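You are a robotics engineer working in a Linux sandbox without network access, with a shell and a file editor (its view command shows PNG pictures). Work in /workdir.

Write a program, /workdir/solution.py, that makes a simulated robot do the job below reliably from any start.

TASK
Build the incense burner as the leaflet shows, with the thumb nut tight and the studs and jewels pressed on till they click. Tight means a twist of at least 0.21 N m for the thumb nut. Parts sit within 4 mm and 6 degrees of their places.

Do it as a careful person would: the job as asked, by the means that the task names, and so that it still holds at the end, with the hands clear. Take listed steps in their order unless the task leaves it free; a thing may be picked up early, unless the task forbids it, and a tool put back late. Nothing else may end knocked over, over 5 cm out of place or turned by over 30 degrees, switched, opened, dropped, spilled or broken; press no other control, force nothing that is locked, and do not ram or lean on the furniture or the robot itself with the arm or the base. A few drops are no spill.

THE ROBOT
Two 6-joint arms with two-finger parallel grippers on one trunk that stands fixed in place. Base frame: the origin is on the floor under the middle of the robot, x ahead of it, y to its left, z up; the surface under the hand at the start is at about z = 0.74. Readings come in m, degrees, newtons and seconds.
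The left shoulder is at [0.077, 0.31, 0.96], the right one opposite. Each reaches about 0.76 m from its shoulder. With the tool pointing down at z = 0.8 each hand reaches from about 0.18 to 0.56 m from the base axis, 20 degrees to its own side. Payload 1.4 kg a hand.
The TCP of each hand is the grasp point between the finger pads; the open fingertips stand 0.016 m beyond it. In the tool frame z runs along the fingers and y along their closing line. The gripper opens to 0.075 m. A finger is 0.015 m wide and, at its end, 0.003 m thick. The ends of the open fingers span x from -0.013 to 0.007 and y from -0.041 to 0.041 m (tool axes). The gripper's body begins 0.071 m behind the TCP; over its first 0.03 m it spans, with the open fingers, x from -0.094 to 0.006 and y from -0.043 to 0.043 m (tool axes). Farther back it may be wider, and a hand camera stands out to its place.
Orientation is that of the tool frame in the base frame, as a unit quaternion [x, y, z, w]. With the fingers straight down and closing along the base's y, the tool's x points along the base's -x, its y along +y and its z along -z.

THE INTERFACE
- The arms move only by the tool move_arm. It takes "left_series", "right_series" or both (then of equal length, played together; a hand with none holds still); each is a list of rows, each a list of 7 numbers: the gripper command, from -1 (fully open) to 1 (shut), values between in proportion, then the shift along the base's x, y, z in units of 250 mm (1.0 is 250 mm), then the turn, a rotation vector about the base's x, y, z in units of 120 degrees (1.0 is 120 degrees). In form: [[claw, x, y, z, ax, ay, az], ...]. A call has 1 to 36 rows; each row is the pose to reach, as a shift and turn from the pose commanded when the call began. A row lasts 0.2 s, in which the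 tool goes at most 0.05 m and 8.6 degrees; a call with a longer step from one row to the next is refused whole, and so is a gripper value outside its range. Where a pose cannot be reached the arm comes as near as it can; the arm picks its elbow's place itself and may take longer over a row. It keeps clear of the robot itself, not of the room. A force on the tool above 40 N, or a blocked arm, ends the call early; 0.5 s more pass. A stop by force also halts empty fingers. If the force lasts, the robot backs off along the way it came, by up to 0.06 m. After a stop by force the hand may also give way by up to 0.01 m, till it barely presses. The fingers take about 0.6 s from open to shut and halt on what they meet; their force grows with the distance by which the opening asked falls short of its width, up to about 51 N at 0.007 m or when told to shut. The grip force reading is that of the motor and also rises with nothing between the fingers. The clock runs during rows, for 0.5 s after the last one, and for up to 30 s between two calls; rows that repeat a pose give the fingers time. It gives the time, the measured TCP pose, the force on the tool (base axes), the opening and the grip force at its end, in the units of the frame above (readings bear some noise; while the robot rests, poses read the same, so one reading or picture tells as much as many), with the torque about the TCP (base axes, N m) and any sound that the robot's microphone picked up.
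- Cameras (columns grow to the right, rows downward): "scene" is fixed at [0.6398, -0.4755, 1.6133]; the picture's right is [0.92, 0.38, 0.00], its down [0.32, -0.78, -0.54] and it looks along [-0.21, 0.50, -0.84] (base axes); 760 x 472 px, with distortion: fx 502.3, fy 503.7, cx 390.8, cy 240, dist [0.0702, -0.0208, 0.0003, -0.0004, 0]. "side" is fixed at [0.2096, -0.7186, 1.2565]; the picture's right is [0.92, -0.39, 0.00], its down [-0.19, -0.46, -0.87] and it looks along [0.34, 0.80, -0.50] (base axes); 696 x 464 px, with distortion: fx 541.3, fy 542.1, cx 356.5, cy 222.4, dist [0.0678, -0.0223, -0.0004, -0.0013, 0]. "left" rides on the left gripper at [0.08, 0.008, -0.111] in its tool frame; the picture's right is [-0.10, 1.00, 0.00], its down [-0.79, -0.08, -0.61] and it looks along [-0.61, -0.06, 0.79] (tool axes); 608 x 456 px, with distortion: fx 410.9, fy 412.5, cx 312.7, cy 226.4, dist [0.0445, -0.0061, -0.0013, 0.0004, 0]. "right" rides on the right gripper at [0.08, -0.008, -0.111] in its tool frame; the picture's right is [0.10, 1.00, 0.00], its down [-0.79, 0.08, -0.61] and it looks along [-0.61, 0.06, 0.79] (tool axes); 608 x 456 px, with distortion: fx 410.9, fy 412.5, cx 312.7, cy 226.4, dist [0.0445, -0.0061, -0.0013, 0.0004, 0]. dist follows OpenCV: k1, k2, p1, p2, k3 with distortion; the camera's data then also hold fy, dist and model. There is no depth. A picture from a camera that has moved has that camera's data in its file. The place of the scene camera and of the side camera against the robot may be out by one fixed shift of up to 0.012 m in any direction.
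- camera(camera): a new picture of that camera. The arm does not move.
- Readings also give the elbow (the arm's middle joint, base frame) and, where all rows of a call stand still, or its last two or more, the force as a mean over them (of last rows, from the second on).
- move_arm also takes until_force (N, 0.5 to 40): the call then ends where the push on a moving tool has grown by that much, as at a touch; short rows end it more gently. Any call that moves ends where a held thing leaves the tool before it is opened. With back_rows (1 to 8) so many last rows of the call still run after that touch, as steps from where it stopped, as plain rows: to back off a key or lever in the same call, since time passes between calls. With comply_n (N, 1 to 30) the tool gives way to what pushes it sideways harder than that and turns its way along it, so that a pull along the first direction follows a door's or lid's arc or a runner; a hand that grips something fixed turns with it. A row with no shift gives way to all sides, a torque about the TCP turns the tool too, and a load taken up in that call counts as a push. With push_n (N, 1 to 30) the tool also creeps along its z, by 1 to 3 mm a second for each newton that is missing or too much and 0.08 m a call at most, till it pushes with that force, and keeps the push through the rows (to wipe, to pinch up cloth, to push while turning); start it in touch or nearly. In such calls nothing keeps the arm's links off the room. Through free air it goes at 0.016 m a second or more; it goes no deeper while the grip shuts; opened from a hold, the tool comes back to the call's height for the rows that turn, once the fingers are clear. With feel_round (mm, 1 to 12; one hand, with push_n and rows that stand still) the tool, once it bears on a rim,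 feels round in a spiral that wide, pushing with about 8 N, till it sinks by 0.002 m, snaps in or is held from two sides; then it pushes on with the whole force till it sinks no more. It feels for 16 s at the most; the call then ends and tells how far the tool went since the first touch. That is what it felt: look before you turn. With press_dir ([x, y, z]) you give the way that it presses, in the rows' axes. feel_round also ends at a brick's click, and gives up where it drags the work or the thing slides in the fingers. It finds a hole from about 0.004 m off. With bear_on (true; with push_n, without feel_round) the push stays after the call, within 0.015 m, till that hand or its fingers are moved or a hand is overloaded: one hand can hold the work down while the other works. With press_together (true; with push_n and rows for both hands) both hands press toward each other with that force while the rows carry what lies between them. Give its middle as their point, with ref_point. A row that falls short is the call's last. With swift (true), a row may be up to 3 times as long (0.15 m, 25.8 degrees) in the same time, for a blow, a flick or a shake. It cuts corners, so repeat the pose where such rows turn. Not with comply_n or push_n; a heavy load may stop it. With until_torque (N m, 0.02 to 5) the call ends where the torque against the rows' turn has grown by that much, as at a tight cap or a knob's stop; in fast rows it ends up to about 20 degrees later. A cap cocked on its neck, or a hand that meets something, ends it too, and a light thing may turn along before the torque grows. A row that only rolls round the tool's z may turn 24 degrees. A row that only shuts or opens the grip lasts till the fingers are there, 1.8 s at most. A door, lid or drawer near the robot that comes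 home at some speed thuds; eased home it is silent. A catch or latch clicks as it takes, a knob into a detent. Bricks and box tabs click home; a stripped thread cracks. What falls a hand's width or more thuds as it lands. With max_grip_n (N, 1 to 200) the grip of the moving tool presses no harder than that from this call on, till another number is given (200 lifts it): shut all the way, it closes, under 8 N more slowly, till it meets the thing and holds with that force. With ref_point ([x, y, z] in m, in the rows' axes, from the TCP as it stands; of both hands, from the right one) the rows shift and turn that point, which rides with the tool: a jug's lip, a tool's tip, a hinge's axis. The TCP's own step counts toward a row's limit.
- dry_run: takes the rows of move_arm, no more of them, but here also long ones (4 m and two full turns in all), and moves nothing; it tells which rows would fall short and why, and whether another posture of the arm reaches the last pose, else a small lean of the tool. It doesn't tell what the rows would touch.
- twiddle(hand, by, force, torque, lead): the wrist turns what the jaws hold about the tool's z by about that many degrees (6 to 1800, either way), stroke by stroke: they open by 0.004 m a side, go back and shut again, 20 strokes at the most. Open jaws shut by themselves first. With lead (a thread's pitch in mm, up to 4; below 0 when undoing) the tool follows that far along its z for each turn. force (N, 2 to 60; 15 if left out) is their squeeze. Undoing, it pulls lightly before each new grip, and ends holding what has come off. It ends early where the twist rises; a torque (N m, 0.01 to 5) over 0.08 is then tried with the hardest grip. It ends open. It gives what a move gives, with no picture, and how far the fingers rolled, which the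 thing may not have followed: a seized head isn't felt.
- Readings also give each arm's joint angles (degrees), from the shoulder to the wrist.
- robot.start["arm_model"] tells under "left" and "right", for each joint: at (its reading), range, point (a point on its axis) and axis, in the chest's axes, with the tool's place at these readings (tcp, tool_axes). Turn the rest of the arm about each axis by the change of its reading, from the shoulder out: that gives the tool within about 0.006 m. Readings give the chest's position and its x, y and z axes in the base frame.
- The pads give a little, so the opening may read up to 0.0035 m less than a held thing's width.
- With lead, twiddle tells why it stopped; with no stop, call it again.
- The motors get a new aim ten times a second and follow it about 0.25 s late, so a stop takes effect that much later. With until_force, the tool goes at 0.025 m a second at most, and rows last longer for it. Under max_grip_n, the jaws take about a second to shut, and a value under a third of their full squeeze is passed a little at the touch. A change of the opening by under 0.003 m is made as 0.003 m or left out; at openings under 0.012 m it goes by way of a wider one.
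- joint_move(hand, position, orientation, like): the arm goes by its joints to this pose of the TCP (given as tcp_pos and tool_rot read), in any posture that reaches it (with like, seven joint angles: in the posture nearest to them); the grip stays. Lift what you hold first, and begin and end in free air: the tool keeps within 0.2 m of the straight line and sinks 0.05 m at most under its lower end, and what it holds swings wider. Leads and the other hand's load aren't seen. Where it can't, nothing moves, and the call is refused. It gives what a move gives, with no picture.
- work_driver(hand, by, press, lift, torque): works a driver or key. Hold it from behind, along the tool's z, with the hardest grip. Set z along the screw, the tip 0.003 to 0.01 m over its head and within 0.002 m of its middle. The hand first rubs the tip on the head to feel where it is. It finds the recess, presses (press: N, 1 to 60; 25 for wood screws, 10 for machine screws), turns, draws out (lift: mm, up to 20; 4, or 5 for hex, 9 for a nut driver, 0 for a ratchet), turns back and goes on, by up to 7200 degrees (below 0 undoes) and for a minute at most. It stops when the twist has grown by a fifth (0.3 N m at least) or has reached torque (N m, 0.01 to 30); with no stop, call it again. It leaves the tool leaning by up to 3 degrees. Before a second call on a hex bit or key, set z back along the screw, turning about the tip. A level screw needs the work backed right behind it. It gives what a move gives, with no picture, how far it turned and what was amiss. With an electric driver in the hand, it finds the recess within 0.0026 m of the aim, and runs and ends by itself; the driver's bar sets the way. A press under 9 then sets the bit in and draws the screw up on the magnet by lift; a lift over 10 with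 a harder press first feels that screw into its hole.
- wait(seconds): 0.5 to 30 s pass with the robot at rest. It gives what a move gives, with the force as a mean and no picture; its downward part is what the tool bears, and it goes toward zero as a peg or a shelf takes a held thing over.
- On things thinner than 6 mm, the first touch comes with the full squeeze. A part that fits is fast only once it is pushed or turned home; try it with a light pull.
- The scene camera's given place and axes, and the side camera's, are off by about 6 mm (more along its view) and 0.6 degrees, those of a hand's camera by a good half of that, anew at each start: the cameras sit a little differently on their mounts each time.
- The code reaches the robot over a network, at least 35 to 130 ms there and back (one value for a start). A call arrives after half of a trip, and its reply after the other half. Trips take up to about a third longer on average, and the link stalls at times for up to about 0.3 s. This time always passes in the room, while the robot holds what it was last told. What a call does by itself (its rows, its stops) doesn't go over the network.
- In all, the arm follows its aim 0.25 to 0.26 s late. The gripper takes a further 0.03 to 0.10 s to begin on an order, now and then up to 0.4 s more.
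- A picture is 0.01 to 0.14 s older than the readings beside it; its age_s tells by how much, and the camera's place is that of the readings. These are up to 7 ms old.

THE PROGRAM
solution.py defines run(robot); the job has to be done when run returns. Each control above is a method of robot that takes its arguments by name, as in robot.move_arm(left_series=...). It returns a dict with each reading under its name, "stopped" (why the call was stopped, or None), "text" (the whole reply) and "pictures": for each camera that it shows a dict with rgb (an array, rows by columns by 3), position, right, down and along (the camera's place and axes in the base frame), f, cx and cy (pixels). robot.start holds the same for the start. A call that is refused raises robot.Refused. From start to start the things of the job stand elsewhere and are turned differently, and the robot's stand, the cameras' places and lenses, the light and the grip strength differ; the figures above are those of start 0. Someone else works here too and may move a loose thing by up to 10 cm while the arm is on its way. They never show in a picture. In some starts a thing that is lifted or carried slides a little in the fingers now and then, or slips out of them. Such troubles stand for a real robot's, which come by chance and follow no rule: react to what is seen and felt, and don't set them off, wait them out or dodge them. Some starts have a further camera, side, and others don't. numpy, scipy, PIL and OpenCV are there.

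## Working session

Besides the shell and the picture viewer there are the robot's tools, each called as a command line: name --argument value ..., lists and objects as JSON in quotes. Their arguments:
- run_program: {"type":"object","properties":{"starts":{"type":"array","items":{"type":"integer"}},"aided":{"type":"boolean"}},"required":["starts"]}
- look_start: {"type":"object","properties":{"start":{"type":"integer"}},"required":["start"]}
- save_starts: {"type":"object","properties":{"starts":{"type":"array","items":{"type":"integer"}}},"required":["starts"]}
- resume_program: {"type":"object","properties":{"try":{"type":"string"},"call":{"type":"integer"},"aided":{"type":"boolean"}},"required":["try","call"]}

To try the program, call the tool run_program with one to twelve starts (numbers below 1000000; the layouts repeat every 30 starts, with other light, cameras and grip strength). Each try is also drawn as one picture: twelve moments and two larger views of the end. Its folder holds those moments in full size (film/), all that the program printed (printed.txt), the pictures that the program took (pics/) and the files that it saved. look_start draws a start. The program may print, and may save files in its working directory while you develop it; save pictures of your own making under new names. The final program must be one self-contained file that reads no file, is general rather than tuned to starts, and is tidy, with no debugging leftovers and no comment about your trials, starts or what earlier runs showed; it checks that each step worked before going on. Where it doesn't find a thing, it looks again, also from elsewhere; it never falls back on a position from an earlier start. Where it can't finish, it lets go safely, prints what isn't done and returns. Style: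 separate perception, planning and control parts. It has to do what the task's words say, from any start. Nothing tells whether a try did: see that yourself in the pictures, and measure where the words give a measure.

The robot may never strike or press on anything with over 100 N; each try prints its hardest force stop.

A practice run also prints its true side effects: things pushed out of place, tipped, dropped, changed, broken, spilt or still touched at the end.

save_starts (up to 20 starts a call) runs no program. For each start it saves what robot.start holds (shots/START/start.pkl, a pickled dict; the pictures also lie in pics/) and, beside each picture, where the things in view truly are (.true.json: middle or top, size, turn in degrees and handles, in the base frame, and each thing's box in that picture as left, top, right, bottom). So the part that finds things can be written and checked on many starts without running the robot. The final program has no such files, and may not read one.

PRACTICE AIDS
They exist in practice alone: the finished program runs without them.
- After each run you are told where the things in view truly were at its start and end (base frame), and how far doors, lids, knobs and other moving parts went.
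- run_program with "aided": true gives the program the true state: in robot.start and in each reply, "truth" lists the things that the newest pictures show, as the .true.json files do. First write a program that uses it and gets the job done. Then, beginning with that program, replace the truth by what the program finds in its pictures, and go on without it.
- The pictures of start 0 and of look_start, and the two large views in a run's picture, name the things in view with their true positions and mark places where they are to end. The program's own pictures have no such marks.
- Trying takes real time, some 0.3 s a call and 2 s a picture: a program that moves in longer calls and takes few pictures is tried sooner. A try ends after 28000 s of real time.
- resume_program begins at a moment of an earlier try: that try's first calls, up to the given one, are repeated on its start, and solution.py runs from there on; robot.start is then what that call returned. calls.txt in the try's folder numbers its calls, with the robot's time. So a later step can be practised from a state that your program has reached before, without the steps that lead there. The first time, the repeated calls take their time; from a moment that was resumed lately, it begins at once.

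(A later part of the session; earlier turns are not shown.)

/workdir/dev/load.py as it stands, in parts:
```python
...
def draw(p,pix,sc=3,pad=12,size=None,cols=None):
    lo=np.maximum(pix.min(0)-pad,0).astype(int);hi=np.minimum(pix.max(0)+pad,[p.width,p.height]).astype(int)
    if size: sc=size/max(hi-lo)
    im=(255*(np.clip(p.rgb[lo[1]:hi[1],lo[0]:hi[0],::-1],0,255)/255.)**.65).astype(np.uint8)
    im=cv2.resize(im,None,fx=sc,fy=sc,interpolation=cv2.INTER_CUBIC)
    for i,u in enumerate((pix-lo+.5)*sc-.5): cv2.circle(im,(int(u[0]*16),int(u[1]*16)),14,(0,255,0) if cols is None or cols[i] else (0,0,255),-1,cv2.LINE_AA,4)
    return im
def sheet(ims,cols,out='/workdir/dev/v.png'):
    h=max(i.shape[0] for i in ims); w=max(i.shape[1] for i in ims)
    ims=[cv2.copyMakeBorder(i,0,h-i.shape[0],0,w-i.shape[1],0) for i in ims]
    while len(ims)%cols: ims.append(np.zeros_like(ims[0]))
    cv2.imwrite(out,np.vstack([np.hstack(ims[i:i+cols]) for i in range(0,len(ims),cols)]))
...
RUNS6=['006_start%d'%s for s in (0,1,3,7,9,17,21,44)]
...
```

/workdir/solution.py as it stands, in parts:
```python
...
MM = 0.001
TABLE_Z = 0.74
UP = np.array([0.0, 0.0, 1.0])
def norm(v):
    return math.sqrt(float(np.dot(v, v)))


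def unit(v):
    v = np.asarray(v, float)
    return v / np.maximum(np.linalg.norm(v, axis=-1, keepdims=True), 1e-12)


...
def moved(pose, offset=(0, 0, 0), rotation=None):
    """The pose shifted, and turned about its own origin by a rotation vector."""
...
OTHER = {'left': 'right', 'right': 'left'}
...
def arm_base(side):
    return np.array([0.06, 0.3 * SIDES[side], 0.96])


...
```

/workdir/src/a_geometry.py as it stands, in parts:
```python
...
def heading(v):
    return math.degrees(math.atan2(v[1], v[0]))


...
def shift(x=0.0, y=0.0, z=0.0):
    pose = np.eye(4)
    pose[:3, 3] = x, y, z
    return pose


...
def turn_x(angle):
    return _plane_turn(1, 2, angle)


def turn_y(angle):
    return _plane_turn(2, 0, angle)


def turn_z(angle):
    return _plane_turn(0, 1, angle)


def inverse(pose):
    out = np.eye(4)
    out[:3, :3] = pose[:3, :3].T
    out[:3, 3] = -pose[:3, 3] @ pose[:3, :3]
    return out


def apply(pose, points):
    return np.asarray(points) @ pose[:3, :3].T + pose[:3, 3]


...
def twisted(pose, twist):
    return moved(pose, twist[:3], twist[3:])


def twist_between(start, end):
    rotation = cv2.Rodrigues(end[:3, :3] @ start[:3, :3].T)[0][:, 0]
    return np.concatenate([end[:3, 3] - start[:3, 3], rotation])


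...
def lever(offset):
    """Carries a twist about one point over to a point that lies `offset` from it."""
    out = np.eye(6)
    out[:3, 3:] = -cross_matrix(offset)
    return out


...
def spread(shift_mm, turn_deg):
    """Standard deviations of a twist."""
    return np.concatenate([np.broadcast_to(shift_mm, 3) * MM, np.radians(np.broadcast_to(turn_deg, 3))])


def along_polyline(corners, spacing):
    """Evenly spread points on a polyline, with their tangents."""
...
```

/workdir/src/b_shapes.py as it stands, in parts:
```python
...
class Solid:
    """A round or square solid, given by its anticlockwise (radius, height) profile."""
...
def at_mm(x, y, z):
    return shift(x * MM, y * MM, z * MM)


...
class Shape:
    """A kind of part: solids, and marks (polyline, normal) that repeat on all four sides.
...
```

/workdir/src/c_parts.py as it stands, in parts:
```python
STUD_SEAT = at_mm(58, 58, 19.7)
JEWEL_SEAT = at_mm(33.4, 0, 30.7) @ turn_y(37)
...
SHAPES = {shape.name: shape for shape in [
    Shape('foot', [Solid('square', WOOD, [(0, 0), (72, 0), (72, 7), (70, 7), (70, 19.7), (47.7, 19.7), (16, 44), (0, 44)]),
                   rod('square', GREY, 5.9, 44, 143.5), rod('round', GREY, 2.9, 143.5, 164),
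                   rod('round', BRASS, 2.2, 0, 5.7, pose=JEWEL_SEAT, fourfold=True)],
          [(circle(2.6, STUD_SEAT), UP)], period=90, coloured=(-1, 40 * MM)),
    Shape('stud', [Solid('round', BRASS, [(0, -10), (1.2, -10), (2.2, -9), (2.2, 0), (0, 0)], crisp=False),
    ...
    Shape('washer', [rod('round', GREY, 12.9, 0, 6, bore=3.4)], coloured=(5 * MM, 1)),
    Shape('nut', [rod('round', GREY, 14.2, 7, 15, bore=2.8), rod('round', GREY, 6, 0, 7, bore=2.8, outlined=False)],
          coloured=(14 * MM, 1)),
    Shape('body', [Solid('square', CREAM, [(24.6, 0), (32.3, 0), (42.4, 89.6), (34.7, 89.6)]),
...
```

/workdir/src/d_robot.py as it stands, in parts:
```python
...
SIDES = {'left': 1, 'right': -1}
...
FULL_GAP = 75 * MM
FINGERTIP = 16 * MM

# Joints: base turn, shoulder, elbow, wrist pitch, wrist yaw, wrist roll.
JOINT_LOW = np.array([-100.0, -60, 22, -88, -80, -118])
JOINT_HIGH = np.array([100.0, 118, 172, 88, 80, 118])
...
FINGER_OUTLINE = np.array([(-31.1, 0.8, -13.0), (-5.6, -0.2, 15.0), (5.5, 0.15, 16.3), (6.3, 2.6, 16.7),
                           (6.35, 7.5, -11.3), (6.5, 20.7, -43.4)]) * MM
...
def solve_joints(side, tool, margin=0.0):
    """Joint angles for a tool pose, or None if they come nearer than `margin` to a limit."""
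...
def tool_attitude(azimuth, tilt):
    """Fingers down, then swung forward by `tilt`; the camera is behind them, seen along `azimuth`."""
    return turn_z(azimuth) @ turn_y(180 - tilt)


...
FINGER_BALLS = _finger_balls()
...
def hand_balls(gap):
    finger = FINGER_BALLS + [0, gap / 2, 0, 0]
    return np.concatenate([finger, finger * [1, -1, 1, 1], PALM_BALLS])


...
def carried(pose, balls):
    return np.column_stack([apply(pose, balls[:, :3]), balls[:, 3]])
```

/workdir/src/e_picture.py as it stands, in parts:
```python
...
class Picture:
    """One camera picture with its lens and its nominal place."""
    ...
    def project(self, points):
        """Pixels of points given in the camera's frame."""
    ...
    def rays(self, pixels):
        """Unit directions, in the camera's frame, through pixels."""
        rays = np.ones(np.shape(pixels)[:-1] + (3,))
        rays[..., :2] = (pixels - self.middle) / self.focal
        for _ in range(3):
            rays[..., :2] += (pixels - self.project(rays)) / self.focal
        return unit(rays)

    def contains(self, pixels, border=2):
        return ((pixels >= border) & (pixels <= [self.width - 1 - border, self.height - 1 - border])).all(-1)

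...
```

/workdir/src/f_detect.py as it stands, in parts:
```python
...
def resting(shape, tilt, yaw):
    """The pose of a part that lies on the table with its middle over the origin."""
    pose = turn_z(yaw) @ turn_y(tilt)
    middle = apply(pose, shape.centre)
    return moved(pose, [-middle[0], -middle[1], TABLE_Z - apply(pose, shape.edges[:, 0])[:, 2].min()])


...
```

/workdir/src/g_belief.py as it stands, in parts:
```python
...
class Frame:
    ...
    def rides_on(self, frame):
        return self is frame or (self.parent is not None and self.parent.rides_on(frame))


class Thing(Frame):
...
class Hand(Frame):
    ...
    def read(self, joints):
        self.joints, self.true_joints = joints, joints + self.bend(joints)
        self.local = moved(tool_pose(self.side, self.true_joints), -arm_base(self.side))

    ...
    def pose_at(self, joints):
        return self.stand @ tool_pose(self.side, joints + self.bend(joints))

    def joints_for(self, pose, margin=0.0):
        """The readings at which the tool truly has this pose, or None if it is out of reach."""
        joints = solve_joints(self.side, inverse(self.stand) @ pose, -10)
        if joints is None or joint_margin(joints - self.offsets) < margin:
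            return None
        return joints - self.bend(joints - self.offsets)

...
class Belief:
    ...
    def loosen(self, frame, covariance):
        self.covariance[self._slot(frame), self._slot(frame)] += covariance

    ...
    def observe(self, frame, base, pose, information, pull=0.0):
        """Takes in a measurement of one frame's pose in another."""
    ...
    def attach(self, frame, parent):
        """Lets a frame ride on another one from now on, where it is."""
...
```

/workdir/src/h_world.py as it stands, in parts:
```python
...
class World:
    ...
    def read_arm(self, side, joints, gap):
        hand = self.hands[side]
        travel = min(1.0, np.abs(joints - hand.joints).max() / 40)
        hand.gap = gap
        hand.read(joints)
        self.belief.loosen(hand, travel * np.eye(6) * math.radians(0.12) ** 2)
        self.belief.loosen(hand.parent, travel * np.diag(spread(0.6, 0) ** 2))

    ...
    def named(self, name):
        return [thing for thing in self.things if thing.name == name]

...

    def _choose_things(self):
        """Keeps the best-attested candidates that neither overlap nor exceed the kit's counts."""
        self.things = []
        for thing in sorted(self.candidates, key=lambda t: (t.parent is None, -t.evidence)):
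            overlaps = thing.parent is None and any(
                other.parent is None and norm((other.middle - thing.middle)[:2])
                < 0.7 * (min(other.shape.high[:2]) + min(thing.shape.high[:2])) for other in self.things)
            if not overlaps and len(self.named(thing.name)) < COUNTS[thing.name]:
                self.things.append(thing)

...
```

View /workdir/start0/pics/000_scene.png

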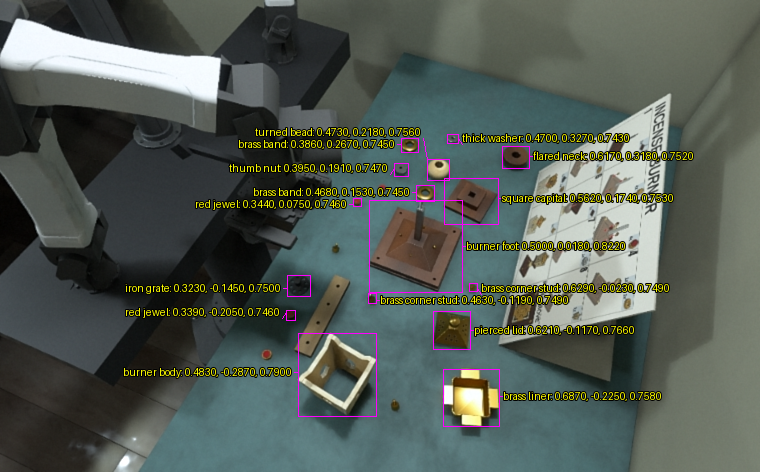

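```bash
cd /workdir && cat dev/e5.py; cat dev/base0.py | head -80; tail -5 runs/009_start0/calls.txt; cat dev/dims.py | head -20; ls shots/0 shots/0/pics
```

```text
import pickle
def run(robot):
    np.set_printoptions(precision=1,suppress=True)
    out=open('out.txt','w');last=robot.start
    cmd={h:solve_joints(h,pose_from_reading(last[h+'_tcp_pos'],last[h+'_tool_rot']),-9) for h in SIDES}
    claw={'left':.85,'right':.3}
    def go(T,n,hold=1):
        kw={}
        for h in T:
            P0=tool_pose(h,cmd[h]);rows=[]
            for u in list(np.arange(1,n+1)/n)+[1]*hold:
                t=twist_between(P0,tool_pose(h,cmd[h]+(T[h]-cmd[h])*u));rows.append([claw[h],*map(float,t[:3]/.25),*map(float,np.degrees(t[3:])/120)])
            kw[h+'_series']=rows;cmd[h]=T[h].copy()
        print(robot.dry_run(**kw)['text'][:300],file=out)
        r=robot.move_arm(**kw)
        print([(np.array(r[h+'_tcp_pos'])-tool_pose(h,cmd[h])[:3,3])/MM for h in SIDES],r['stopped'],r['right_force'],r['right_finger_gap'],[l for l in r['text'].split('\n') if ':' not in l[:24] and 'allow' not in l],file=out);return r
    def at(h,d): return solve_joints(h,shift(.36,0,.93)@tool_attitude(-70*SIDES[h],65)@turn_z(90 if h=='right' else 0)@shift(0,0,-.016-d))
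    go({h:at(h,.06) for h in SIDES},24)
    go({'left':at('left',0)},4)
    for d in (.03,.015,.005,0,-.005,-.012):
        go({'right':at('right',d)},2)
        if d in (.015,0): robot.camera(camera='right');robot.camera(camera='left')
    go({'right':at('right',0)},2);claw['right']=.65;go({'right':at('right',0)},2)
    go({'right':at('right',.02)},2);claw['right']=.95
    for d in (.02,.005,0,-.005,-.012): go({'right':at('right',d)},2)
    robot.camera(camera='right');robot.camera(camera='left')
    go({'right':at('right',.05)},3)
import numpy as np, pickle, time, math
from scipy.spatial.transform import Rotation as Rot
np.set_printoptions(precision=4,suppress=True,linewidth=200)
DOWN=np.diag([-1.,1,-1])
def Rz(a):
    c,s=math.cos(math.radians(a)),math.sin(math.radians(a)); return np.array([[c,-s,0],[s,c,0],[0,0,1.]])
def Ry(a):
    c,s=math.cos(math.radians(a)),math.sin(math.radians(a)); return np.array([[c,0,s],[0,1.,0],[-s,0,c]])
def Rx(a):
    c,s=math.cos(math.radians(a)),math.sin(math.radians(a)); return np.array([[1.,0,0],[0,c,-s],[0,s,c]])
HOME=np.array([[0,0,1.],[0,1,0],[-1,0,0]])
LO=np.array([-148,-88,20,-88,-88,-118.]);HI=np.array([148,118,175,88,88,118.])
L1,L2,DL=0.264,math.hypot(.245,.06),math.degrees(math.atan2(.06,.245))
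BY={'left':0.3,'right':-0.3}
def ik(h,p,R):
    W=p-0.1663*R[:,2]-0.044*R[:,0]
    az=math.degrees(math.atan2(W[1]-BY[h],W[0]-.06))
    z=Rz(-az)@R[:,2]
    yaw=math.degrees(math.asin(np.clip(z[1],-1,1)));ph=math.degrees(math.atan2(-z[2],z[0]))
    M=(Rz(az)@Ry(ph)@Rz(yaw)@HOME).T@R
    roll=math.degrees(math.atan2(M[1,0],M[0,0]))
    r=math.hypot(W[0]-.06,W[1]-BY[h])-.02-.074*math.cos(math.radians(ph)); hh=W[2]-.96+.074*math.sin(math.radians(ph))
    c=(r*r+hh*hh-L1*L1-L2*L2)/(2*L1*L2)
    if abs(c)>1: return None
    b=math.acos(c)
    q2=math.degrees(math.atan2(r,hh)-math.atan2(L2*math.sin(b),L1+L2*c)); q4=math.degrees(b)+DL
    return np.array([az,q2,q4,ph-(q2+q4-90),yaw,roll])
def margin(q): return -99 if q is None else min((q-LO).min(),(HI-q).min())
def fk(h,q):
    A=Rz(q[0]);p=np.array([.06,BY[h],.96])+A@[.02,0,0]
    A=A@Ry(q[1]);p=p+A@[0,0,L1]
    A=A@Ry(q[2]-90);p=p+A@[.245,0,.06]
    A=A@Ry(q[3]);p=p+A@[.074,0,0]
    A=A@Rz(q[4])@HOME@Rz(q[5]);return p+A@[.044,0,.1663],A
def toq(h,j):
    s=-1 if h=='left' else 1
    return np.array([s*j[0],j[1],j[3],j[4],s*(90-j[5]),s*j[6]])
def tool(az,tilt): return Rz(az)@Ry(-tilt)@DOWN
def bearing(h,p): return math.degrees(math.atan2(p[1]-BY[h],p[0]-.06))
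class Bot:
    def __init__(s,robot):
        s.r=robot; s.last=robot.start; s.claw={'left':-1,'right':-1}; s.log=[]; s.truth=robot.start.get('truth')
    def pose(s,h):
        return np.array(s.last[h+'_tcp_pos']),Rot.from_quat(s.last[h+'_tool_rot']).as_matrix()
    def send(s,h,rows,**kw):
        rows=[[float(x) for x in r] for r in rows]
        s.last=s.r.move_arm(**{h+'_series':rows},**kw)
        return s.last
    def rel(s,h,d,rv=(0,0,0),claw=None,hold=1,step=0.045,astep=8,**kw):
        d=np.array(d,float); rv=np.array(rv,float)
        if claw is not None: s.claw[h]=claw
        n=max(1,int(np.ceil(max(np.linalg.norm(d)/step,np.linalg.norm(rv)/astep))))
        rows=[[s.claw[h],*(d*(i+1)/n/0.25),*(rv*(i+1)/n/120)] for i in range(n)]
        rows+=[rows[-1]]*hold
        return s.send(h,rows,**kw)
    def report(s,h,p,R):
        p0,R0=s.pose(h)
        print(h,'err',np.round((p0-p)*1000,1),np.round(Rot.from_matrix(R0@R.T).as_rotvec(degrees=True),2),s.last['stopped'],s.last[h+'_force'],s.last[h+'_joint angles'])
    def go(s,h,p,R,it=1,**kw):
        for i in range(it):
            p0,R0=s.pose(h)
            s.rel(h,np.array(p)-p0,Rot.from_matrix(R@R0.T).as_rotvec(degrees=True),**kw)
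            s.report(h,p,R)
    def jgo(s,h,p,R):
        p=np.array(p,float);q1=ik(h,p,R); assert margin(q1)>0,(p,q1)
        while True:
            p0,R0=s.pose(h);q0=toq(h,s.last[h+'_joint angles'])
            for n in range(1,200):
                P=[(p0,R0)]+[fk(h,q0+(q1-q0)*(i+1)/n) for i in range(n)]
                if all(np.linalg.norm(a[0]-b[0])<.04 and Rot.from_matrix(a[1].T@b[1]).magnitude()<.135 for a,b in zip(P,P[1:])): break
            rows=[[s.claw[h],*((a-p0)/.25),*(Rot.from_matrix(b@R0.T).as_rotvec(degrees=True)/120)] for a,b in P[1:]]
            s.send(h,rows[:16]+[rows[:16][-1]])
            if len(rows)<=16 or s.last['stopped']: break
        s.report(h,p,R)
    def pic(s,c,tag=''):
        r=s.r.camera(camera=c)
        s.log.append((tag,c,r,{k:v for k,v in s.last.items() if k!='pictures'}))
        return r
    def save(s): pickle.dump(s.log,open('log.pkl','wb'))
36 25.0 s move_arm
37 25.1 s camera
38 25.1 s camera
39 25.2 s dry_run
40 26.5 s move_arm
# parametric shapes for measuring
D0=dict(
foot=dict(lz=7.2,tp=69.6,tz=20,pb=47.3,pt=16,ptz=44,h=58,hr=3,pr=33.7,pl=5.5,prad=2,rw=5.3,sq=143.5,tr=2.8),
stud=dict(pr=2.0,pl=10,cz=7.5,tip=.7,ch=1),
jewel=dict(bz=7.5,g0=6.8,g1=3.2,gz=8.5),
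band=dict(ri=8.7,r0=14,z0=2),
bead=dict(ri=8.7,r0=10.5,r1=20,z1=6,z2=13),
neck=dict(ri=8.7,r0=15,z1=6,r1=26,z0=13),
capital=dict(z0=10,b=22,b1=22,h=5.7,u=41),
washer=dict(ri=3.7),
nut=dict(ri=3,r=14.2,z0=4,z1=12.5),
body=dict(b=31,w=6,m=88,n0=22,n1=34,wz=45,wr=12,wb=6,t=43,top=99,mi=88,topi=99),
liner=dict(b=27,t=29,w=1.2,tw=17,tt=1.0),
grate=dict(z0=2,s=4,z1=8,k=6,z2=11,hr=3,hc=14.5),
lid=dict(s=26,z0=5,z1=6.5,p=7,z2=32,st=4.5,k=8,z3=39,z4=48,k1=1.5),
strip=dict(w=15,l=80,h=12),
)
def make(n,d):
    g=type('G',(),d)
    if n=='foot':
shots/0:
pics
start.pkl

shots/0/pics:
000_left.json
000_left.png
000_left.true.json
000_right.json
000_right.png
000_right.true.json
000_scene.json
000_scene.png
000_scene.true.json
000_side.json
000_side.png
000_side.true.json
```

View /workdir/dev/v0.png

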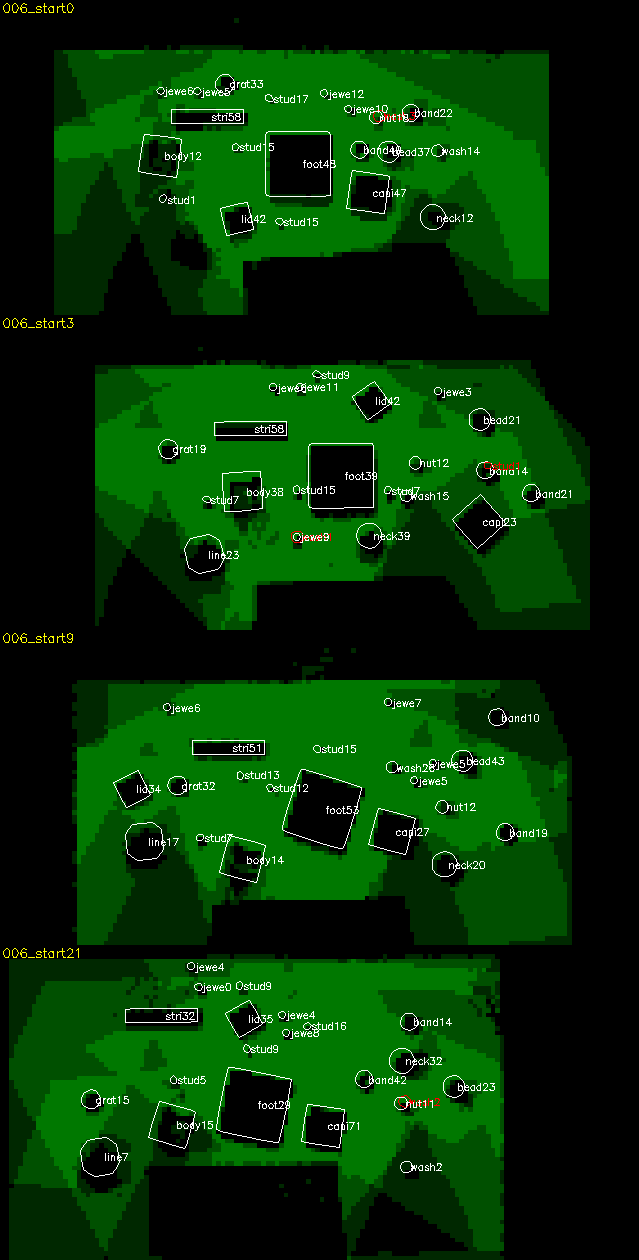

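View /workdir/start0/pics/000_side.png

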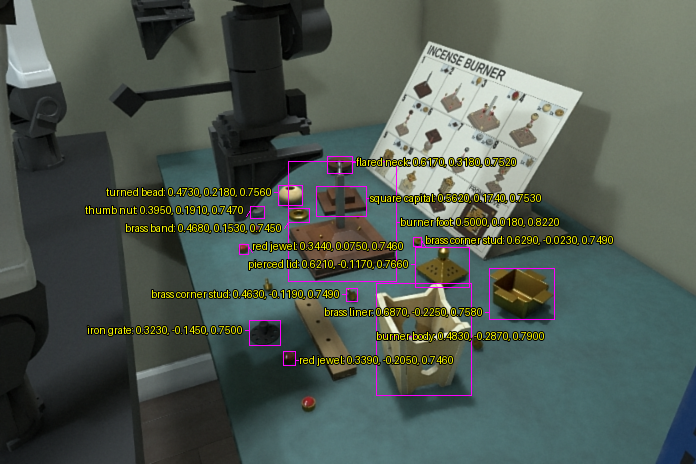

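```bash
cd /workdir && cat > dev/t6.py <<'E'
exec(open('dev/load.py').read())
ims=[]
for s in (0,3,9,17):
    st=pickle.load(open(f'shots/{s}/start.pkl','rb'))
    for c in ('scene','side'):
        if c not in st['pictures'] or (c=='side' and s>0): continue
        p=Picture(c,st['pictures'][c])
        P=np.concatenate([along_polyline(np.array([(-.1,-.42,z),(.13,-.42,z),(.13,.42,z),(-.1,.42,z)]),.01)[0] for z in (.893,)])
        pix=p.project(apply(inverse(p.nominal),P));pix=pix[p.contains(pix)]
        ims.append(draw(p,pix,size=380,pad=50))
sheet(ims,5)
print([k for k in st if k!='pictures'])
E
python dev/t6.py
```

```text
['stopped', 'text', 't', 'left_tcp_pos', 'left_tool_rot', 'left_force', 'left_wrist_torque', 'left_finger_gap', 'left_grasp_force', 'left_joint angles', 'left_elbow', 'right_tcp_pos', 'right_tool_rot', 'right_force', 'right_wrist_torque', 'right_finger_gap', 'right_grasp_force', 'right_joint angles', 'right_elbow', 'chest position', 'chest axes', 'arm_model']
```

View /workdir/dev/v.png

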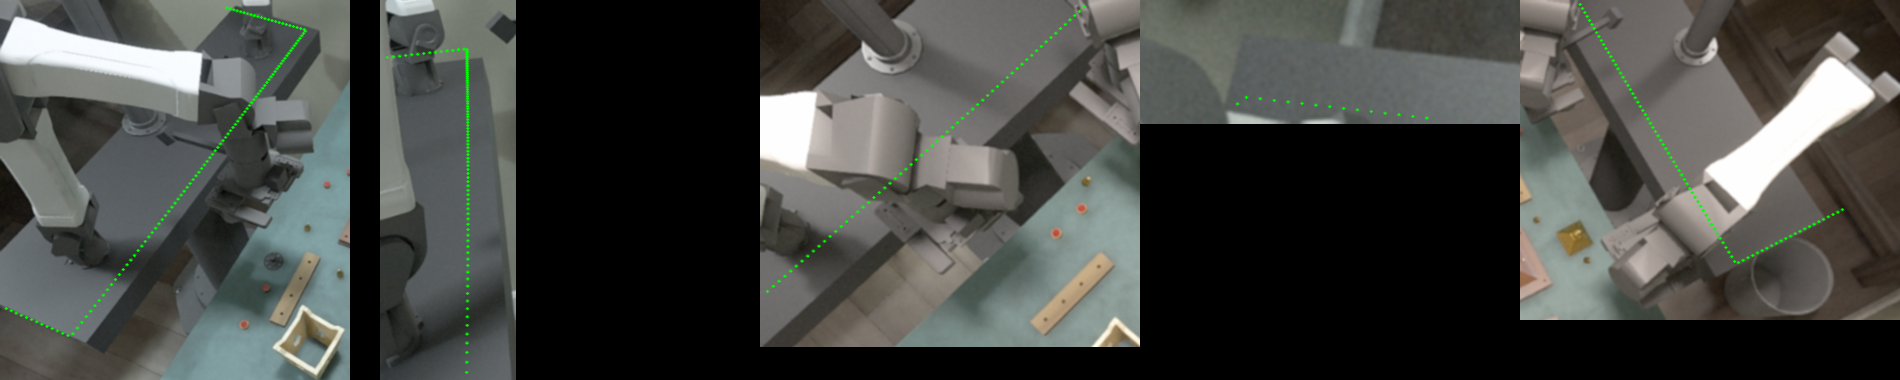

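```bash
cd /workdir && cat > dev/t6.py <<'E'
exec(open('dev/load.py').read())
st=pickle.load(open('shots/0/start.pkl','rb'))
def ray(c,u):
    p=Picture(c,st['pictures'][c]);return p.nominal[:3,3],p.nominal[:3,:3]@p.rays(np.array(u,float))
R=[ray('scene',(349,33)),ray('side',(106,133))]
A=sum(np.eye(3)-np.outer(d,d) for o,d in R);b=sum((np.eye(3)-np.outer(d,d))@o for o,d in R)
P=np.linalg.solve(A,b);print(P*1000)
o,d=ray('scene',(349,56));print((o+d*(P[0]-o[0])/d[0])*1000)
o,d=ray('scene',(97,372));print((o+d*(P[2]-o[2])/d[2])*1000)
o,d=ray('scene',(112,390));print((o+d*(P[0]-o[0])/d[0])*1000)
o,d=ray('scene',(156,130));print('post',(o+d*(P[2]-o[2])/d[2])*1000)
q=solve_joints('left',shift(.22,.3,.98)@tool_attitude(0,0));print(q)
print(st['text'][:1500])
E
python dev/t6.py; cat runs/009_start0/out.txt | head -8 | cut -c1-400
```

```text
[146.47 469.93 855.74]
[146.47 452.46 812.21]
[ 136.38 -411.97  855.74]
[ 146.47 -422.53  809.89]
post [-90.14  36.42 855.74]
[  0.   -14.97 117.53  77.43   0.     0.  ]
t: 0.0
left_tcp_pos: [0.2735, 0.4466, 1.0093]
left_tool_rot: [-0.004, 1.0, 0.008, 0.001]
left_force: [-0.2, 0.8, 0.0]
left_wrist_torque: [0.04, 0.01, -0.01]
left_finger_gap: 0.0749
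left_grasp_force: 0.1
left_joint angles: [-29.3, 5.1, 0.0, 92.6, 81.7, 90.7, -28.9]
left_elbow: [0.0978, 0.3209, 1.2229]
right_tcp_pos: [0.2981, -0.1504, 0.966]
right_tool_rot: [0.001, 1.0, 0.002, -0.001]
right_force: [-0.2, 0.5, -0.5]
right_wrist_torque: [-0.02, 0.01, -0.03]
right_finger_gap: 0.0749
right_grasp_force: 0.1
right_joint angles: [27.8, 10.3, 0.0, 96.6, 73.1, 89.8, 27.9]
right_elbow: [0.119, -0.2689, 1.22]
chest position: [0.0, 0.0002, 0.9601]
chest axes: [[1.0, 0.0, 0.0], [0.0, 1.0, 0.0], [0.0, 0.0, 1.0]]
every row is in reach
[array([ 0.2, -0.3, -0.4]), array([ 0.2,  0.3, -1.4])] None [2.8, 0.5, -0.4] 0.0262 []
every row is in reach
[array([-1.2,  1.6, -0.9]), array([ 0.2,  0.3, -1.5])] None [0.7, 0.2, 0.5] 0.0262 []
every row is in reach
[array([-1.1,  1.7, -1. ]), array([-1.5, -0.1, -0.8])] None [0.4, 0.2, 0.7] 0.0262 []
every row is in reach
[array([-1.2,  1.7, -1. ]), array([-2.2, -0.9, -1.4])] None [0.1, -1.2, 1.3] 0.0262 []
```

```bash
cd /workdir
cat > src/i_routes.py <<'E'
# =============================================================================
# Planning: clearance and routes
# =============================================================================

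PARKED = np.array([0.0, -15, 117.5, 77.5, 0, 0])


class Room:
    """The table's edges, the walls beside it and the leaflet on it, from where bare table was seen."""

    LEAFLET_WIDTH, LEAFLET_TOP, LEAFLET_LEAN = 0.40, 1.03, math.radians(28)
    PLATFORM_FRONT, PLATFORM_MIDDLE, PLATFORM_HALF = 0.15, 0.835, 0.03

    def __init__(self, world):
        bare = cv2.morphologyEx((world.seen_bare > 0).astype(np.uint8), cv2.MORPH_OPEN, np.ones((3, 3), np.uint8))
        xs, ys = world.cells[:, 0, 0], world.cells[0, :, 1]
        self.near = xs[np.argmax(bare.sum(1) > 25)]
        columns = np.flatnonzero(bare.sum(0) > 6)
        self.right, self.left = (ys[columns[0]], ys[columns[-1]]) if len(columns) else (-0.35, 0.45)
        far = np.maximum((bare * xs[:, None]).max(0), 0.64)
        width = round(self.LEAFLET_WIDTH / world.CELL)
        starts = [i for i in range(len(ys) - width) if self.right <= ys[i] <= self.left - self.LEAFLET_WIDTH]
        fronts = np.array([np.percentile(far[i:i + width], 90) for i in starts] or [0.64])
        self.front = fronts.min()
        blocked = ys[starts][fronts < self.front + 0.015] if starts else np.array([-1.0, 1.0])
        self.leaflet = blocked.min(), blocked.max() + self.LEAFLET_WIDTH

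    def holds(self, x, y, radius):
        """Whether something that wide has room on the table there."""
        return self.near + radius < x < self.front - radius and self.right + radius < y < self.left - radius

    def distance(self, points):
        x, y, z = points.T
        sides = np.minimum(y - min(self.right - 0.05, -0.40), max(self.left + 0.02, 0.46) - y)
        leaflet = np.maximum.reduce([
            (self.front - x) * math.cos(self.LEAFLET_LEAN) + (z - TABLE_Z) * math.sin(self.LEAFLET_LEAN),
            self.leaflet[0] - y, y - self.leaflet[1], z - self.LEAFLET_TOP])
        platform = np.maximum(x - self.PLATFORM_FRONT, np.abs(z - self.PLATFORM_MIDDLE) - self.PLATFORM_HALF)
        base = arm_base('left')
        shoulders = np.maximum(np.hypot(x - base[0], np.abs(y) - base[1]) - 0.06, z - base[2] - 0.06)
        return np.minimum.reduce([sides, leaflet, platform, shoulders])


def ball_gaps(balls, others):
    """For each ball, its distance to the nearest of the others."""
    a, b = balls[:, :3], others[:, :3]
    squares = (a * a).sum(1)[:, None] + (b * b).sum(1) - 2 * a @ b.T
    return (np.sqrt(np.maximum(squares, 0)) - others[:, 3]).min(1) - balls[:, 3]


def cloud_balls(shape, pose):
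    return np.column_stack([apply(pose, shape.cloud), np.zeros(len(shape.cloud))])


class Obstacles:
    """What one arm has to keep clear of, with the other arm where it is or at the joints given."""

    def __init__(self, world, room, side, but=(), other_joints=None):
        self.hand, self.room = world.hands[side], room
        self.other_arm = world.hands[OTHER[side]].balls(other_joints)
        self.things = [(inverse(thing.pose), thing.shape, thing.middle) for thing in world.things
                       if thing not in but and not thing.rides_on(self.hand)]
        self.load = np.concatenate([np.zeros((0, 4))] + [
            cloud_balls(thing.shape, inverse(self.hand.pose) @ thing.pose)
            for thing in world.things if thing.rides_on(self.hand)])

    def gaps(self, balls):
        """Each ball's distance to the nearest obstacle other than the table top."""
        centres, radii = balls[:, :3], balls[:, 3]
        distance = self.room.distance(centres)
        for to_local, shape, middle in self.things:
            near = ((centres - middle) ** 2).sum(1) < (shape.size + radii + 0.03) ** 2
            if near.any():
                distance[near] = np.minimum(distance[near], shape.distance(apply(to_local, centres[near])))
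        return np.minimum(distance - radii, ball_gaps(balls, self.other_arm))

    def clearance(self, joints):
        balls = np.concatenate([self.hand.balls(joints), carried(self.hand.pose_at(joints), self.load)])
        return min(self.gaps(balls).min(), (balls[:, 2] - balls[:, 3]).min() - TABLE_Z)


def joint_distance(a, b):
    """Roughly how far the hand's parts move between two postures."""
    return norm(np.radians(b - a) * [0.45, 0.45, 0.4, 0.24, 0.17, 0.13])


def plan_route(obstacles, goal, margin=0.022):
    """Postures to pass through on a clear way to the goal, or None."""
    hand = obstacles.hand
    start = hand.joints
    ends = [(joints, obstacles.clearance(joints) - 3 * MM) for joints in (start, goal)]

    def clear(joints):
        return obstacles.clearance(joints) > min(margin, *(gap + 0.2 * joint_distance(end, joints) for end, gap in ends))

    def passable(route):
        return all(clear(a + (b - a) * u) for a, b in zip(route, route[1:])
                   for u in np.linspace(0, 1, int(joint_distance(a, b) / 0.018) + 3)[1:-1])

    def lifted(joints, height):
        pose = hand.pose_at(joints)
        inward = unit((arm_base(hand.side) - pose[:3, 3]) * [1, 1, 0])
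        for back in (0, 0.3, 0.6, 1.0, 1.6):
            raised = hand.joints_for(moved(pose, (UP + inward * back) * height), 2)
            if raised is not None:
                return raised
        return joints

    def length(route):
        return sum(joint_distance(a, b) + 0.03 for a, b in zip(route, route[1:]))

    rises = [[[]] + [[lifted(end, height)] for height in (0.04, 0.09, 0.16, 0.25)] for end in (start, goal)]
    rises = [[via for via in vias if not via or clear(via[0])] for vias in rises]
    drawn_in = [[np.concatenate([end[:1], bent, [0, end[5]]]) for end in (start, goal)]
                for bent in ((15, 85, 55), (-5, 90, 70), (-15, 110, 70))]
    routes = [[start] + up + over + down + [goal] for up, down in itertools.product(*rises)
              for over in [[]] + drawn_in + [[(a + b) / 2] for a, b in drawn_in]]
    return next((route[1:] for route in sorted(routes, key=length) if passable(route)), None)


E
cat > dev/t7.py <<'E'
exec(open('dev/load.py').read())
for run in RUNS6:
    w=pickle.load(open(f'dev/world_{run}.pkl','rb'));r=Room(w)
    print(run,np.array([r.near,r.right,r.left,r.front,*r.leaflet]),w.named('foot')[0].middle)
E
python dev/t7.py
```

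```text
006_start0 [ 0.25 -0.52  0.57  0.7  -0.12  0.41] [0.5  0.02 0.82]
006_start1 [ 0.25 -0.57  0.51  0.71 -0.22  0.33] [ 0.51 -0.03  0.82]
006_start3 [ 0.24 -0.43  0.66  0.73 -0.11  0.41] [0.5  0.12 0.82]
006_start7 [ 0.25 -0.53  0.56  0.74 -0.25  0.25] [0.5  0.02 0.82]
006_start9 [ 0.25 -0.48  0.62  0.73 -0.2   0.3 ] [0.54 0.08 0.82]
006_start17 [ 0.25 -0.33  0.76  0.73  0.    0.5 ] [0.5  0.22 0.82]
006_start21 [ 0.16 -0.62  0.47  0.64 -0.34  0.15] [ 0.5  -0.08  0.82]
006_start44 [ 0.25 -0.48  0.61  0.72 -0.1   0.44] [0.5  0.07 0.82]
```

```bash
cd /workdir && python - <<'E'
import re
p='src/c_parts.py';s=open(p).read()
s=s.replace("""    Shape('nut', [rod('round', GREY, 14.2, 7, 15, bore=2.8), rod('round', GREY, 6, 0, 7, bore=2.8, outlined=False)],
          coloured=(14 * MM, 1)),""","""    Shape('nut', [Solid('round', GREY, [(2.8, 6.5), (14.2, 6.5), (14.2, 14.2), (2.8, 15)]),
                  rod('round', GREY, 6, 0, 6.5, bore=2.8, outlined=False)], coloured=(14 * MM, 1)),""")
open(p,'w').write(s)
p='src/d_robot.py';s=open(p).read()
s=s.replace("FINGERTIP = 16 * MM\n","PAD = np.array([0, 0, 11]) * MM\n")
open(p,'w').write(s)
p='src/h_world.py';s=open(p).read()
s=s.replace("""    def _choose_things(self):""","""    def seize(self, thing, hand, tool):
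        \"\"\"Takes a thing to be held: the pads centre it and square it up. `tool` is the grasp in its frame.\"\"\"
        self.belief.attach(thing, hand)
        pad = shift(*PAD)
        squared = np.array([0, 1, 0, 1, 0, 1])
        error = twist_between(pad, thing.local @ tool @ pad) * squared
        pose = pad @ inverse(twisted(pad, error)) @ thing.local
        self.belief.loosen(thing, self.slack(thing, spread([0.4, 5, 0.4], [6, 1.2, 6])))
        to_pad = lever(PAD - thing.local[:3, 3])
        self.belief.observe(thing, hand, pose, to_pad.T @ np.diag(squared / spread(0.2, 1) ** 2) @ to_pad)

    @staticmethod
    def slack(thing, sigmas):
        \"\"\"Covariance of a held thing that may shift and turn about the pads.\"\"\"
        from_pad = lever(thing.local[:3, 3] - PAD)
        return from_pad @ np.diag(sigmas ** 2) @ from_pad.T

    def _choose_things(self):""")
open(p,'w').write(s)
E
grep -n FINGERTIP src/* 
cat > src/j_plans.py <<'E'
# =============================================================================
# Planning: grasps, seats, and ways to bring a part to its seat
# =============================================================================

HOVER = 35 * MM
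FINGER_CORNERS = FINGER_OUTLINE[[0, 1, 3]] * [1, 0, 1]


class Grasp:
    """A way to hold a part: the tool's pose in the part's frame, and the side from which the hand comes."""

    def __init__(self, tool, away, width, cost, seats, inside):
        self.tool, self.away, self.width, self.cost, self.seats, self.inside = tool, away, width, cost, seats, inside

    def opened(self, play):
        return min(self.width + (-play if self.inside else play), FULL_GAP)

    def spun(self, spin):
        return Grasp(spin @ self.tool, spin[:3, :3] @ self.away, self.width, self.cost, self.seats, self.inside)


def grasps(width, floor, tilts, place=np.eye(4), spins=(0,), cost=0.0, seats=True, inside=False):
    """Grasps on the z axis of `place`, fingertips at `floor`; `tilts` are the least, the best and the most."""
    found = []
    for spin, tilt in itertools.product(spins, range(tilts[0], tilts[2] + 1, 5)):
        attitude = tool_attitude(spin, tilt) @ shift(*-PAD)
        tool = place @ shift(z=floor * MM - apply(attitude, FINGER_CORNERS)[:, 2].min()) @ attitude
        found.append(Grasp(tool, place[:3, 2], width * MM, cost + ((tilt - tilts[1]) / 25) ** 2, seats, inside))
    return found


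GRASPS = {
    'foot': grasps(11.8, 112, (0, 15, 45)),
    'stud': grasps(14, 2.2, (-25, 0, 25)) + grasps(4.4, 2, (-40, 5, 90), turn_y(180), seats=False),
    'jewel': grasps(15.8, 1.8, (-25, 0, 40)),
    'band': grasps(37.6, 2, (-35, -5, 40)),
    'bead': grasps(47.6, 9, (-35, -5, 45)),
    'neck': grasps(55.4, 11, (-35, -5, 45)),
    'capital': grasps(47, 12.5, (-25, 0, 45)),
    'washer': grasps(25.8, 1.2, (-25, -5, 35)),
    'nut': grasps(28.4, 5.5, (0, 0, 0)) + grasps(28.4, 4, (5, 5, 40), seats=False),
    'body': grasps(7.7, -20, (5, 20, 50), at_mm(0, 38.5, 89.6) @ turn_x(-6.4), (0, 180)),
    'liner': grasps(45, 17, (10, 20, 45), inside=True),
    'grate': grasps(12.6, 9, (5, 20, 40)),
    'lid': grasps(17.4, 34, (0, 15, 50), spins=range(0, 90, 15)),
}


class Seat:
    """Where a part belongs on another thing (or, with no base, on the table); it goes on from `rise` above."""

    def __init__(self, name, base, local, rise):
        self.name, self.base, self.local, self.rise = name, base, local, rise

    @property
    def pose(self):
        return self.local if self.base is None else self.base.pose @ self.local

    @property
    def away(self):
        return UP if self.base is None else self.pose[:3, 2]


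class Option:
    """A planned move with its cost; it is false where no move was found."""

    def __init__(self, cost=math.inf, **details):
        self.cost = cost
        self.__dict__.update(details)

    def __bool__(self):
        return bool(self.cost < math.inf)

    def then(self, cost, **details):
        return Option(**{**self.__dict__, **details, 'cost': self.cost + cost})


def cheapest(options):
    return min(options, key=lambda option: option.cost, default=Option())


def cheapest_after(options, extra_cost):
    """The cheapest option once a further, dearly computed cost is added."""
    best = Option()
    for option in sorted(options, key=lambda o: o.cost):
        if option.cost >= best.cost:
            break
        best = cheapest([best, option.then(extra_cost(option))])
    return best


def spins_of(shape):
    return [turn_z(angle) for angle in range(0, 360, shape.period or 15)]


def along_pads(tool, direction):
    return unit(direction - tool[:3, 1] * (direction @ tool[:3, 1]))


def gap_cost(gap):
    return math.inf if gap < 1.5 * MM else (max(0.0, 7 - gap / MM) / 3) ** 2 + (max(0.0, 16 - gap / MM) / 16) ** 2


class Planner:
    def __init__(self, world, room):
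        self.world, self.room = world, room
        self.random = np.random.default_rng(0)

    def obstacles(self, side, but=(), other_joints=PARKED):
        return Obstacles(self.world, self.room, side, but, other_joints)

    def posture_cost(self, side, *tools):
        hand = self.world.hands[side]
        to_model, cost = inverse(hand.stand), 0.0
        for tool in tools:
            joints = solve_joints(side, to_model @ tool, -10)
            if joints is None:
                return math.inf
            joints = joints - hand.offsets
            margins = np.minimum(joints - JOINT_LOW, JOINT_HIGH - joints)
            if margins.min() < 3:
                return math.inf
            cost = max(cost, ((np.maximum([15, 15, 30, 18, 20, 20] - margins, 0) / 13) ** 2).sum()
                       + (joints[4] / 60) ** 2 + (joints[5] / 110) ** 2)
        return cost

    def crowding_cost(self, obstacles, tool, lift, gap):
        """What it costs that things are near the hand on its way along `lift`."""
        hand = obstacles.hand
        balls = hand.balls(hand.joints_for(tool), gap)
        balls[2 * len(FINGER_BALLS):, 3] += 6 * MM
        heights = np.linspace(5 * MM, norm(lift), 2 + int(norm(lift) / 0.025))
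        swept = np.concatenate([balls + np.append(unit(lift) * height, 0) for height in heights])
        if (balls[:, 2] - balls[:, 3]).min() < TABLE_Z:
            return math.inf
        return gap_cost(obstacles.gaps(swept).min())

    def station(self, obstacles, seat, grasp, play):
        """The best of a shape's like-looking spins for a hand to work at a seat."""
        options, pose, away = [], seat.pose, seat.away
        for spin in spins_of(SHAPES[seat.name]):
            tool = pose @ spin @ grasp.tool
            lift = along_pads(tool, away) * seat.rise
            cost = self.posture_cost(obstacles.hand.side, tool, moved(tool, lift)) + (tool[:3, 1] @ away / 0.6) ** 2
            options.append(Option(cost, spin=spin, tool=tool, lift=lift))
        return cheapest_after(options, lambda o: self.crowding_cost(obstacles, o.tool, o.lift, grasp.opened(play)))

    def picks(self, thing, pose=None):
        """All ways to take a thing from the table, where it is or where it might be put."""
        lying = Seat(thing.name, None, thing.pose if pose is None else pose, HOVER)
        found = []
        for side in SIDES:
            obstacles = self.obstacles(side, [t for t in self.world.things if t.rides_on(thing)])
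            for grasp in GRASPS[thing.name]:
                station = self.station(obstacles, lying, grasp, 14 * MM)
                if station:
                    found.append(Option(station.cost + grasp.cost, thing=thing, side=side,
                                        grasp=grasp.spun(station.spin), passes=False))
        return found

    def setting(self, thing, side, grasp, seat):
        if seat.base is not None and not grasp.seats:
            return Option()
        return self.station(self.obstacles(side, [t for t in self.world.things if t.rides_on(thing)]), seat, grasp, 8 * MM)

    def carry(self, picks, seat):
        """The best way for one hand to take a thing and set it on a seat."""
        return cheapest_after(picks, lambda p: self.setting(p.thing, p.side, p.grasp, seat).cost).then(0, seat=seat)

    def meeting(self, thing, side, held, seat, samples=2500):
        """Where one hand can pass a thing to the other, so that this one can set it on the seat."""
        taker, pairs = OTHER[side], []
        for grasp in GRASPS[thing.name]:
            cost = grasp.cost + self.setting(thing, taker, grasp, seat).cost
            for spun in map(grasp.spun, spins_of(thing.shape)) if cost < math.inf else ():
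                relative = inverse(held.tool) @ spun.tool
                balls = hand_balls(spun.width)
                balls[2 * len(FINGER_BALLS):, 3] += 10 * MM
                gap = ball_gaps(carried(relative, balls), hand_balls(held.opened(3 * MM))).min()
                pairs.append(Option(cost + gap_cost(gap + 2 * MM) + 0.5 * relative[1, 1] ** 2, grasp=spun))
        least = cheapest(pairs).cost
        pairs = [pair for pair in pairs if pair.cost < least + 1.2]
        options, to_part = [], inverse(held.tool)
        low = [self.room.near + 0.06, -0.2, 0.80, 10, 20, -115]
        high = [0.52, 0.2, 1.05, 110, 100, 115]
        for x, y, z, inward, tilt, roll in self.random.uniform(low, high, (samples if pairs else 0, 6)):
            giving = shift(x, y, z) @ tool_attitude(-inward * SIDES[side], tilt) @ turn_z(roll)
            cost = self.posture_cost(side, giving, moved(giving, (giving @ to_part)[:3, :3] @ held.away * HOVER))
            for pair in self.random.choice(pairs, 4) if cost < 2.5 else ():
                pose = giving @ to_part
                taking, lift = pose @ pair.grasp.tool, pose[:3, :3] @ pair.grasp.away * HOVER
                options.append(pair.then(cost + self.posture_cost(taker, taking, moved(taking, lift)) + 7 * (z - 0.8),
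                                         giving=giving, taking=taking))
        around = {each: self.obstacles(each, [thing]) for each in SIDES}

        def crowding(option):
            gaps = [around[each].clearance(self.world.hands[each].joints_for(tool))
                    for each, tool in ((side, option.giving), (taker, option.taking))]
            return gap_cost(min(gaps) - 12 * MM)
        return cheapest_after(options, crowding)

    def pass_over(self, picks, seat):
        """The best way to take a thing with one hand and set it on a seat with the other."""
        firsts = [cheapest(p for p in picks if p.side == side and p.grasp.away[2] < 0) for side in SIDES]
        best = cheapest_after(firsts, lambda p: self.meeting(p.thing, p.side, p.grasp, seat, 600).cost)
        return best.then(0, seat=seat, passes=True)

    def free_spots(self, thing, sides, keep_clear=(), wanted=5):
        """Clear places on the table that are handy for these arms."""
        radius = thing.shape.radius
        spots = np.array([cell for cell in self.world.cells[::2, ::2].reshape(-1, 3)
                          if self.room.holds(cell[0], cell[1], radius + 0.02)])
        taken = np.concatenate([cloud_balls(t.shape, t.pose) for t in [*self.world.things, *keep_clear] if t is not thing])
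        gaps = ball_gaps(np.column_stack([spots * [1, 1, 0], np.full(len(spots), radius)]), taken * [1, 1, 0, 0])
        costs = (np.maximum(0.06 - gaps, 0) / 0.03) ** 2 + 1e3 * (gaps < 0.025)
        for side in sides:
            costs += ((np.linalg.norm((spots - arm_base(side))[:, :2], axis=1) - 0.36) / 0.1) ** 2
        costs += 2 * np.linalg.norm(spots - thing.middle, axis=1)
        chosen = []
        for index in np.argsort(costs)[:np.count_nonzero(costs < 1e3)]:
            if len(chosen) < wanted and all(norm(spots[index] - other) > 0.05 for other in chosen):
                chosen.append(spots[index])
        return [spot * [1, 1, 0] for spot in chosen]

    def table_seats(self, thing, spots):
        yaws = range(0, thing.shape.period or 1, 30)
        return [Seat(thing.name, None, moved(resting(thing.shape, USUAL_TILTS.get(thing.name, (0,))[0], yaw), spot), HOVER)
                for spot in spots for yaw in yaws]

    def straight(self, picks, seat):
        return self.carry(picks, seat) or self.pass_over(picks, seat)

    def relay(self, thing, picks, seat):
        """The best way to put a thing down where it can then be taken to its seat."""
        options = []
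        for sides in (['left'], ['right'], SIDES):
            for stop in self.table_seats(thing, self.free_spots(thing, sides, wanted=2)):
                options.append(self.straight(picks, stop))
        return cheapest_after(options, lambda o: self.straight(self.picks(thing, o.seat.pose), seat).cost)

    def site(self, foot):
        """Where the foot is handy for both arms, with the loose parts that lie in the way there."""
        others = [t for t in self.world.things if not t.rides_on(foot)]
        clouds = [apply(t.pose, t.shape.cloud) for t in others]
        half, nut = foot.shape.high[0], at_mm(0, 0, 180) @ GRASPS['nut'][0].tool
        options = []
        for x, y in self.world.cells[..., :2].reshape(-1, 2):
            reaches = {side: norm((arm_base(side) - [x, y, 0])[:2]) for side in SIDES}
            nearer = min(reaches, key=reaches.get)
            if reaches[nearer] < 0.44 and self.room.holds(x, y, half + 0.015):
                pose = shift(x, y, TABLE_Z)
                gaps = [np.abs(cloud[:, :2] - [x, y]).max(1).min() - half for cloud in clouds]
                in_the_way = [t for t, gap in zip(others, gaps) if gap < (0.02 if t.name in GRASPS else 0.012)]
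                if all(t.name in GRASPS for t in in_the_way):
                    cost = 0.6 * self.posture_cost(nearer, pose @ turn_z(heading(pose[:3, 3] - arm_base(nearer))) @ nut)
                    cost += (max(0.0, reaches[OTHER[nearer]] - 0.42) / 0.07) ** 2 + 0.5 * len(in_the_way)
                    cost += sum(max(0.0, 0.04 - gap) for gap in gaps if gap > 0.02) / 0.08 + 2 * max(0.0, -y)
                    options.append(Option(cost, pose=pose, in_the_way=in_the_way))
        return cheapest(options)


E
cat > dev/t8.py <<'E'
exec(open('dev/load.py').read())
STEPS=([('stud','foot',q@STUD_SEAT,25) for q in QUARTERS]+[('jewel','foot',q@JEWEL_SEAT,22) for q in QUARTERS]
 +[(n,'foot',at_mm(0,0,h),178-h) for n,h in (('band',44),('bead',54),('band',86),('neck',96),('capital',120),('washer',146),('nut',152),('body',130))]
 +[('liner','body',at_mm(0,0,54.6),58),('grate','liner',at_mm(0,0,1.5),55),('lid','liner',at_mm(0,0,28.4),30)])
def tl(g): return round(math.degrees(math.atan2(g.tool[:3,0]@g.away,-g.tool[:3,2]@g.away))*-1)
def show(o): return '%s%.1f/%s%d'%('P' if o.passes else '',o.cost,o.side[0],tl(o.grasp)) if o else '--'
for run in RUNS6[int(sys.argv[1])::2]:
    w=pickle.load(open(f'dev/world_{run}.pkl','rb'));r=Room(w);P=Planner(w,r);t0=time.time()
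    for t in w.things: t.shape=SHAPES[t.name]
    for h in SIDES: w.read_arm(h,PARKED,.03)
    foot=w.named('foot')[0];s=P.site(foot);out=[run,s.pose[:2,3],'%.1f'%s.cost]
    for t in s.in_the_way:
        pk=P.picks(t);o=cheapest(P.carry(pk,st) for st in P.table_seats(t,P.free_spots(t,[cheapest(pk).side],[Thing(foot.shape,s.pose)],3)))
        out+=['clear',t.name,show(o),o.seat.pose[:2,3]];t.local=o.seat.pose
    out+=['foot',show(P.carry(P.picks(foot),Seat('foot',None,s.pose,HOVER)))];foot.local=s.pose
    for n,b,L,rise in STEPS:
        T=[t for t in w.named(n) if t.parent is None]
        if not T or not w.named(b): out+=[n,'none'];continue
        seat=Seat(n,w.named(b)[0],L,rise*MM);t=T[0];pk=P.picks(t);o=P.straight(pk,seat);out+=['|',n,show(o)]
        if o.cost>8: out+=['pick',show(cheapest(pk)),'relay',show(P.relay(t,pk,seat))]
        t.parent,t.local=seat.base,L
    print(*out,'%.0fs'%(time.time()-t0),flush=True)
E
python dev/t8.py 0 & python dev/t8.py 1; wait
```

```text
Traceback (most recent call last):
  File "/workdir/dev/t8.py", line 13, in <module>
    pk=P.picks(t);o=cheapest(P.carry(pk,st) for st in P.table_seats(t,P.free_spots(t,[cheapest(pk).side],[Thing(foot.shape,s.pose)],3)))
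                                                                                      ^^^^^^^^^^^^^^^^^
AttributeError: 'Option' object has no attribute 'side'
Traceback (most recent call last):
  File "/workdir/dev/t8.py", line 13, in <module>
    pk=P.picks(t);o=cheapest(P.carry(pk,st) for st in P.table_seats(t,P.free_spots(t,[cheapest(pk).side],[Thing(foot.shape,s.pose)],3)))
                                                                                      ^^^^^^^^^^^^^^^^^
AttributeError: 'Option' object has no attribute 'side'
```

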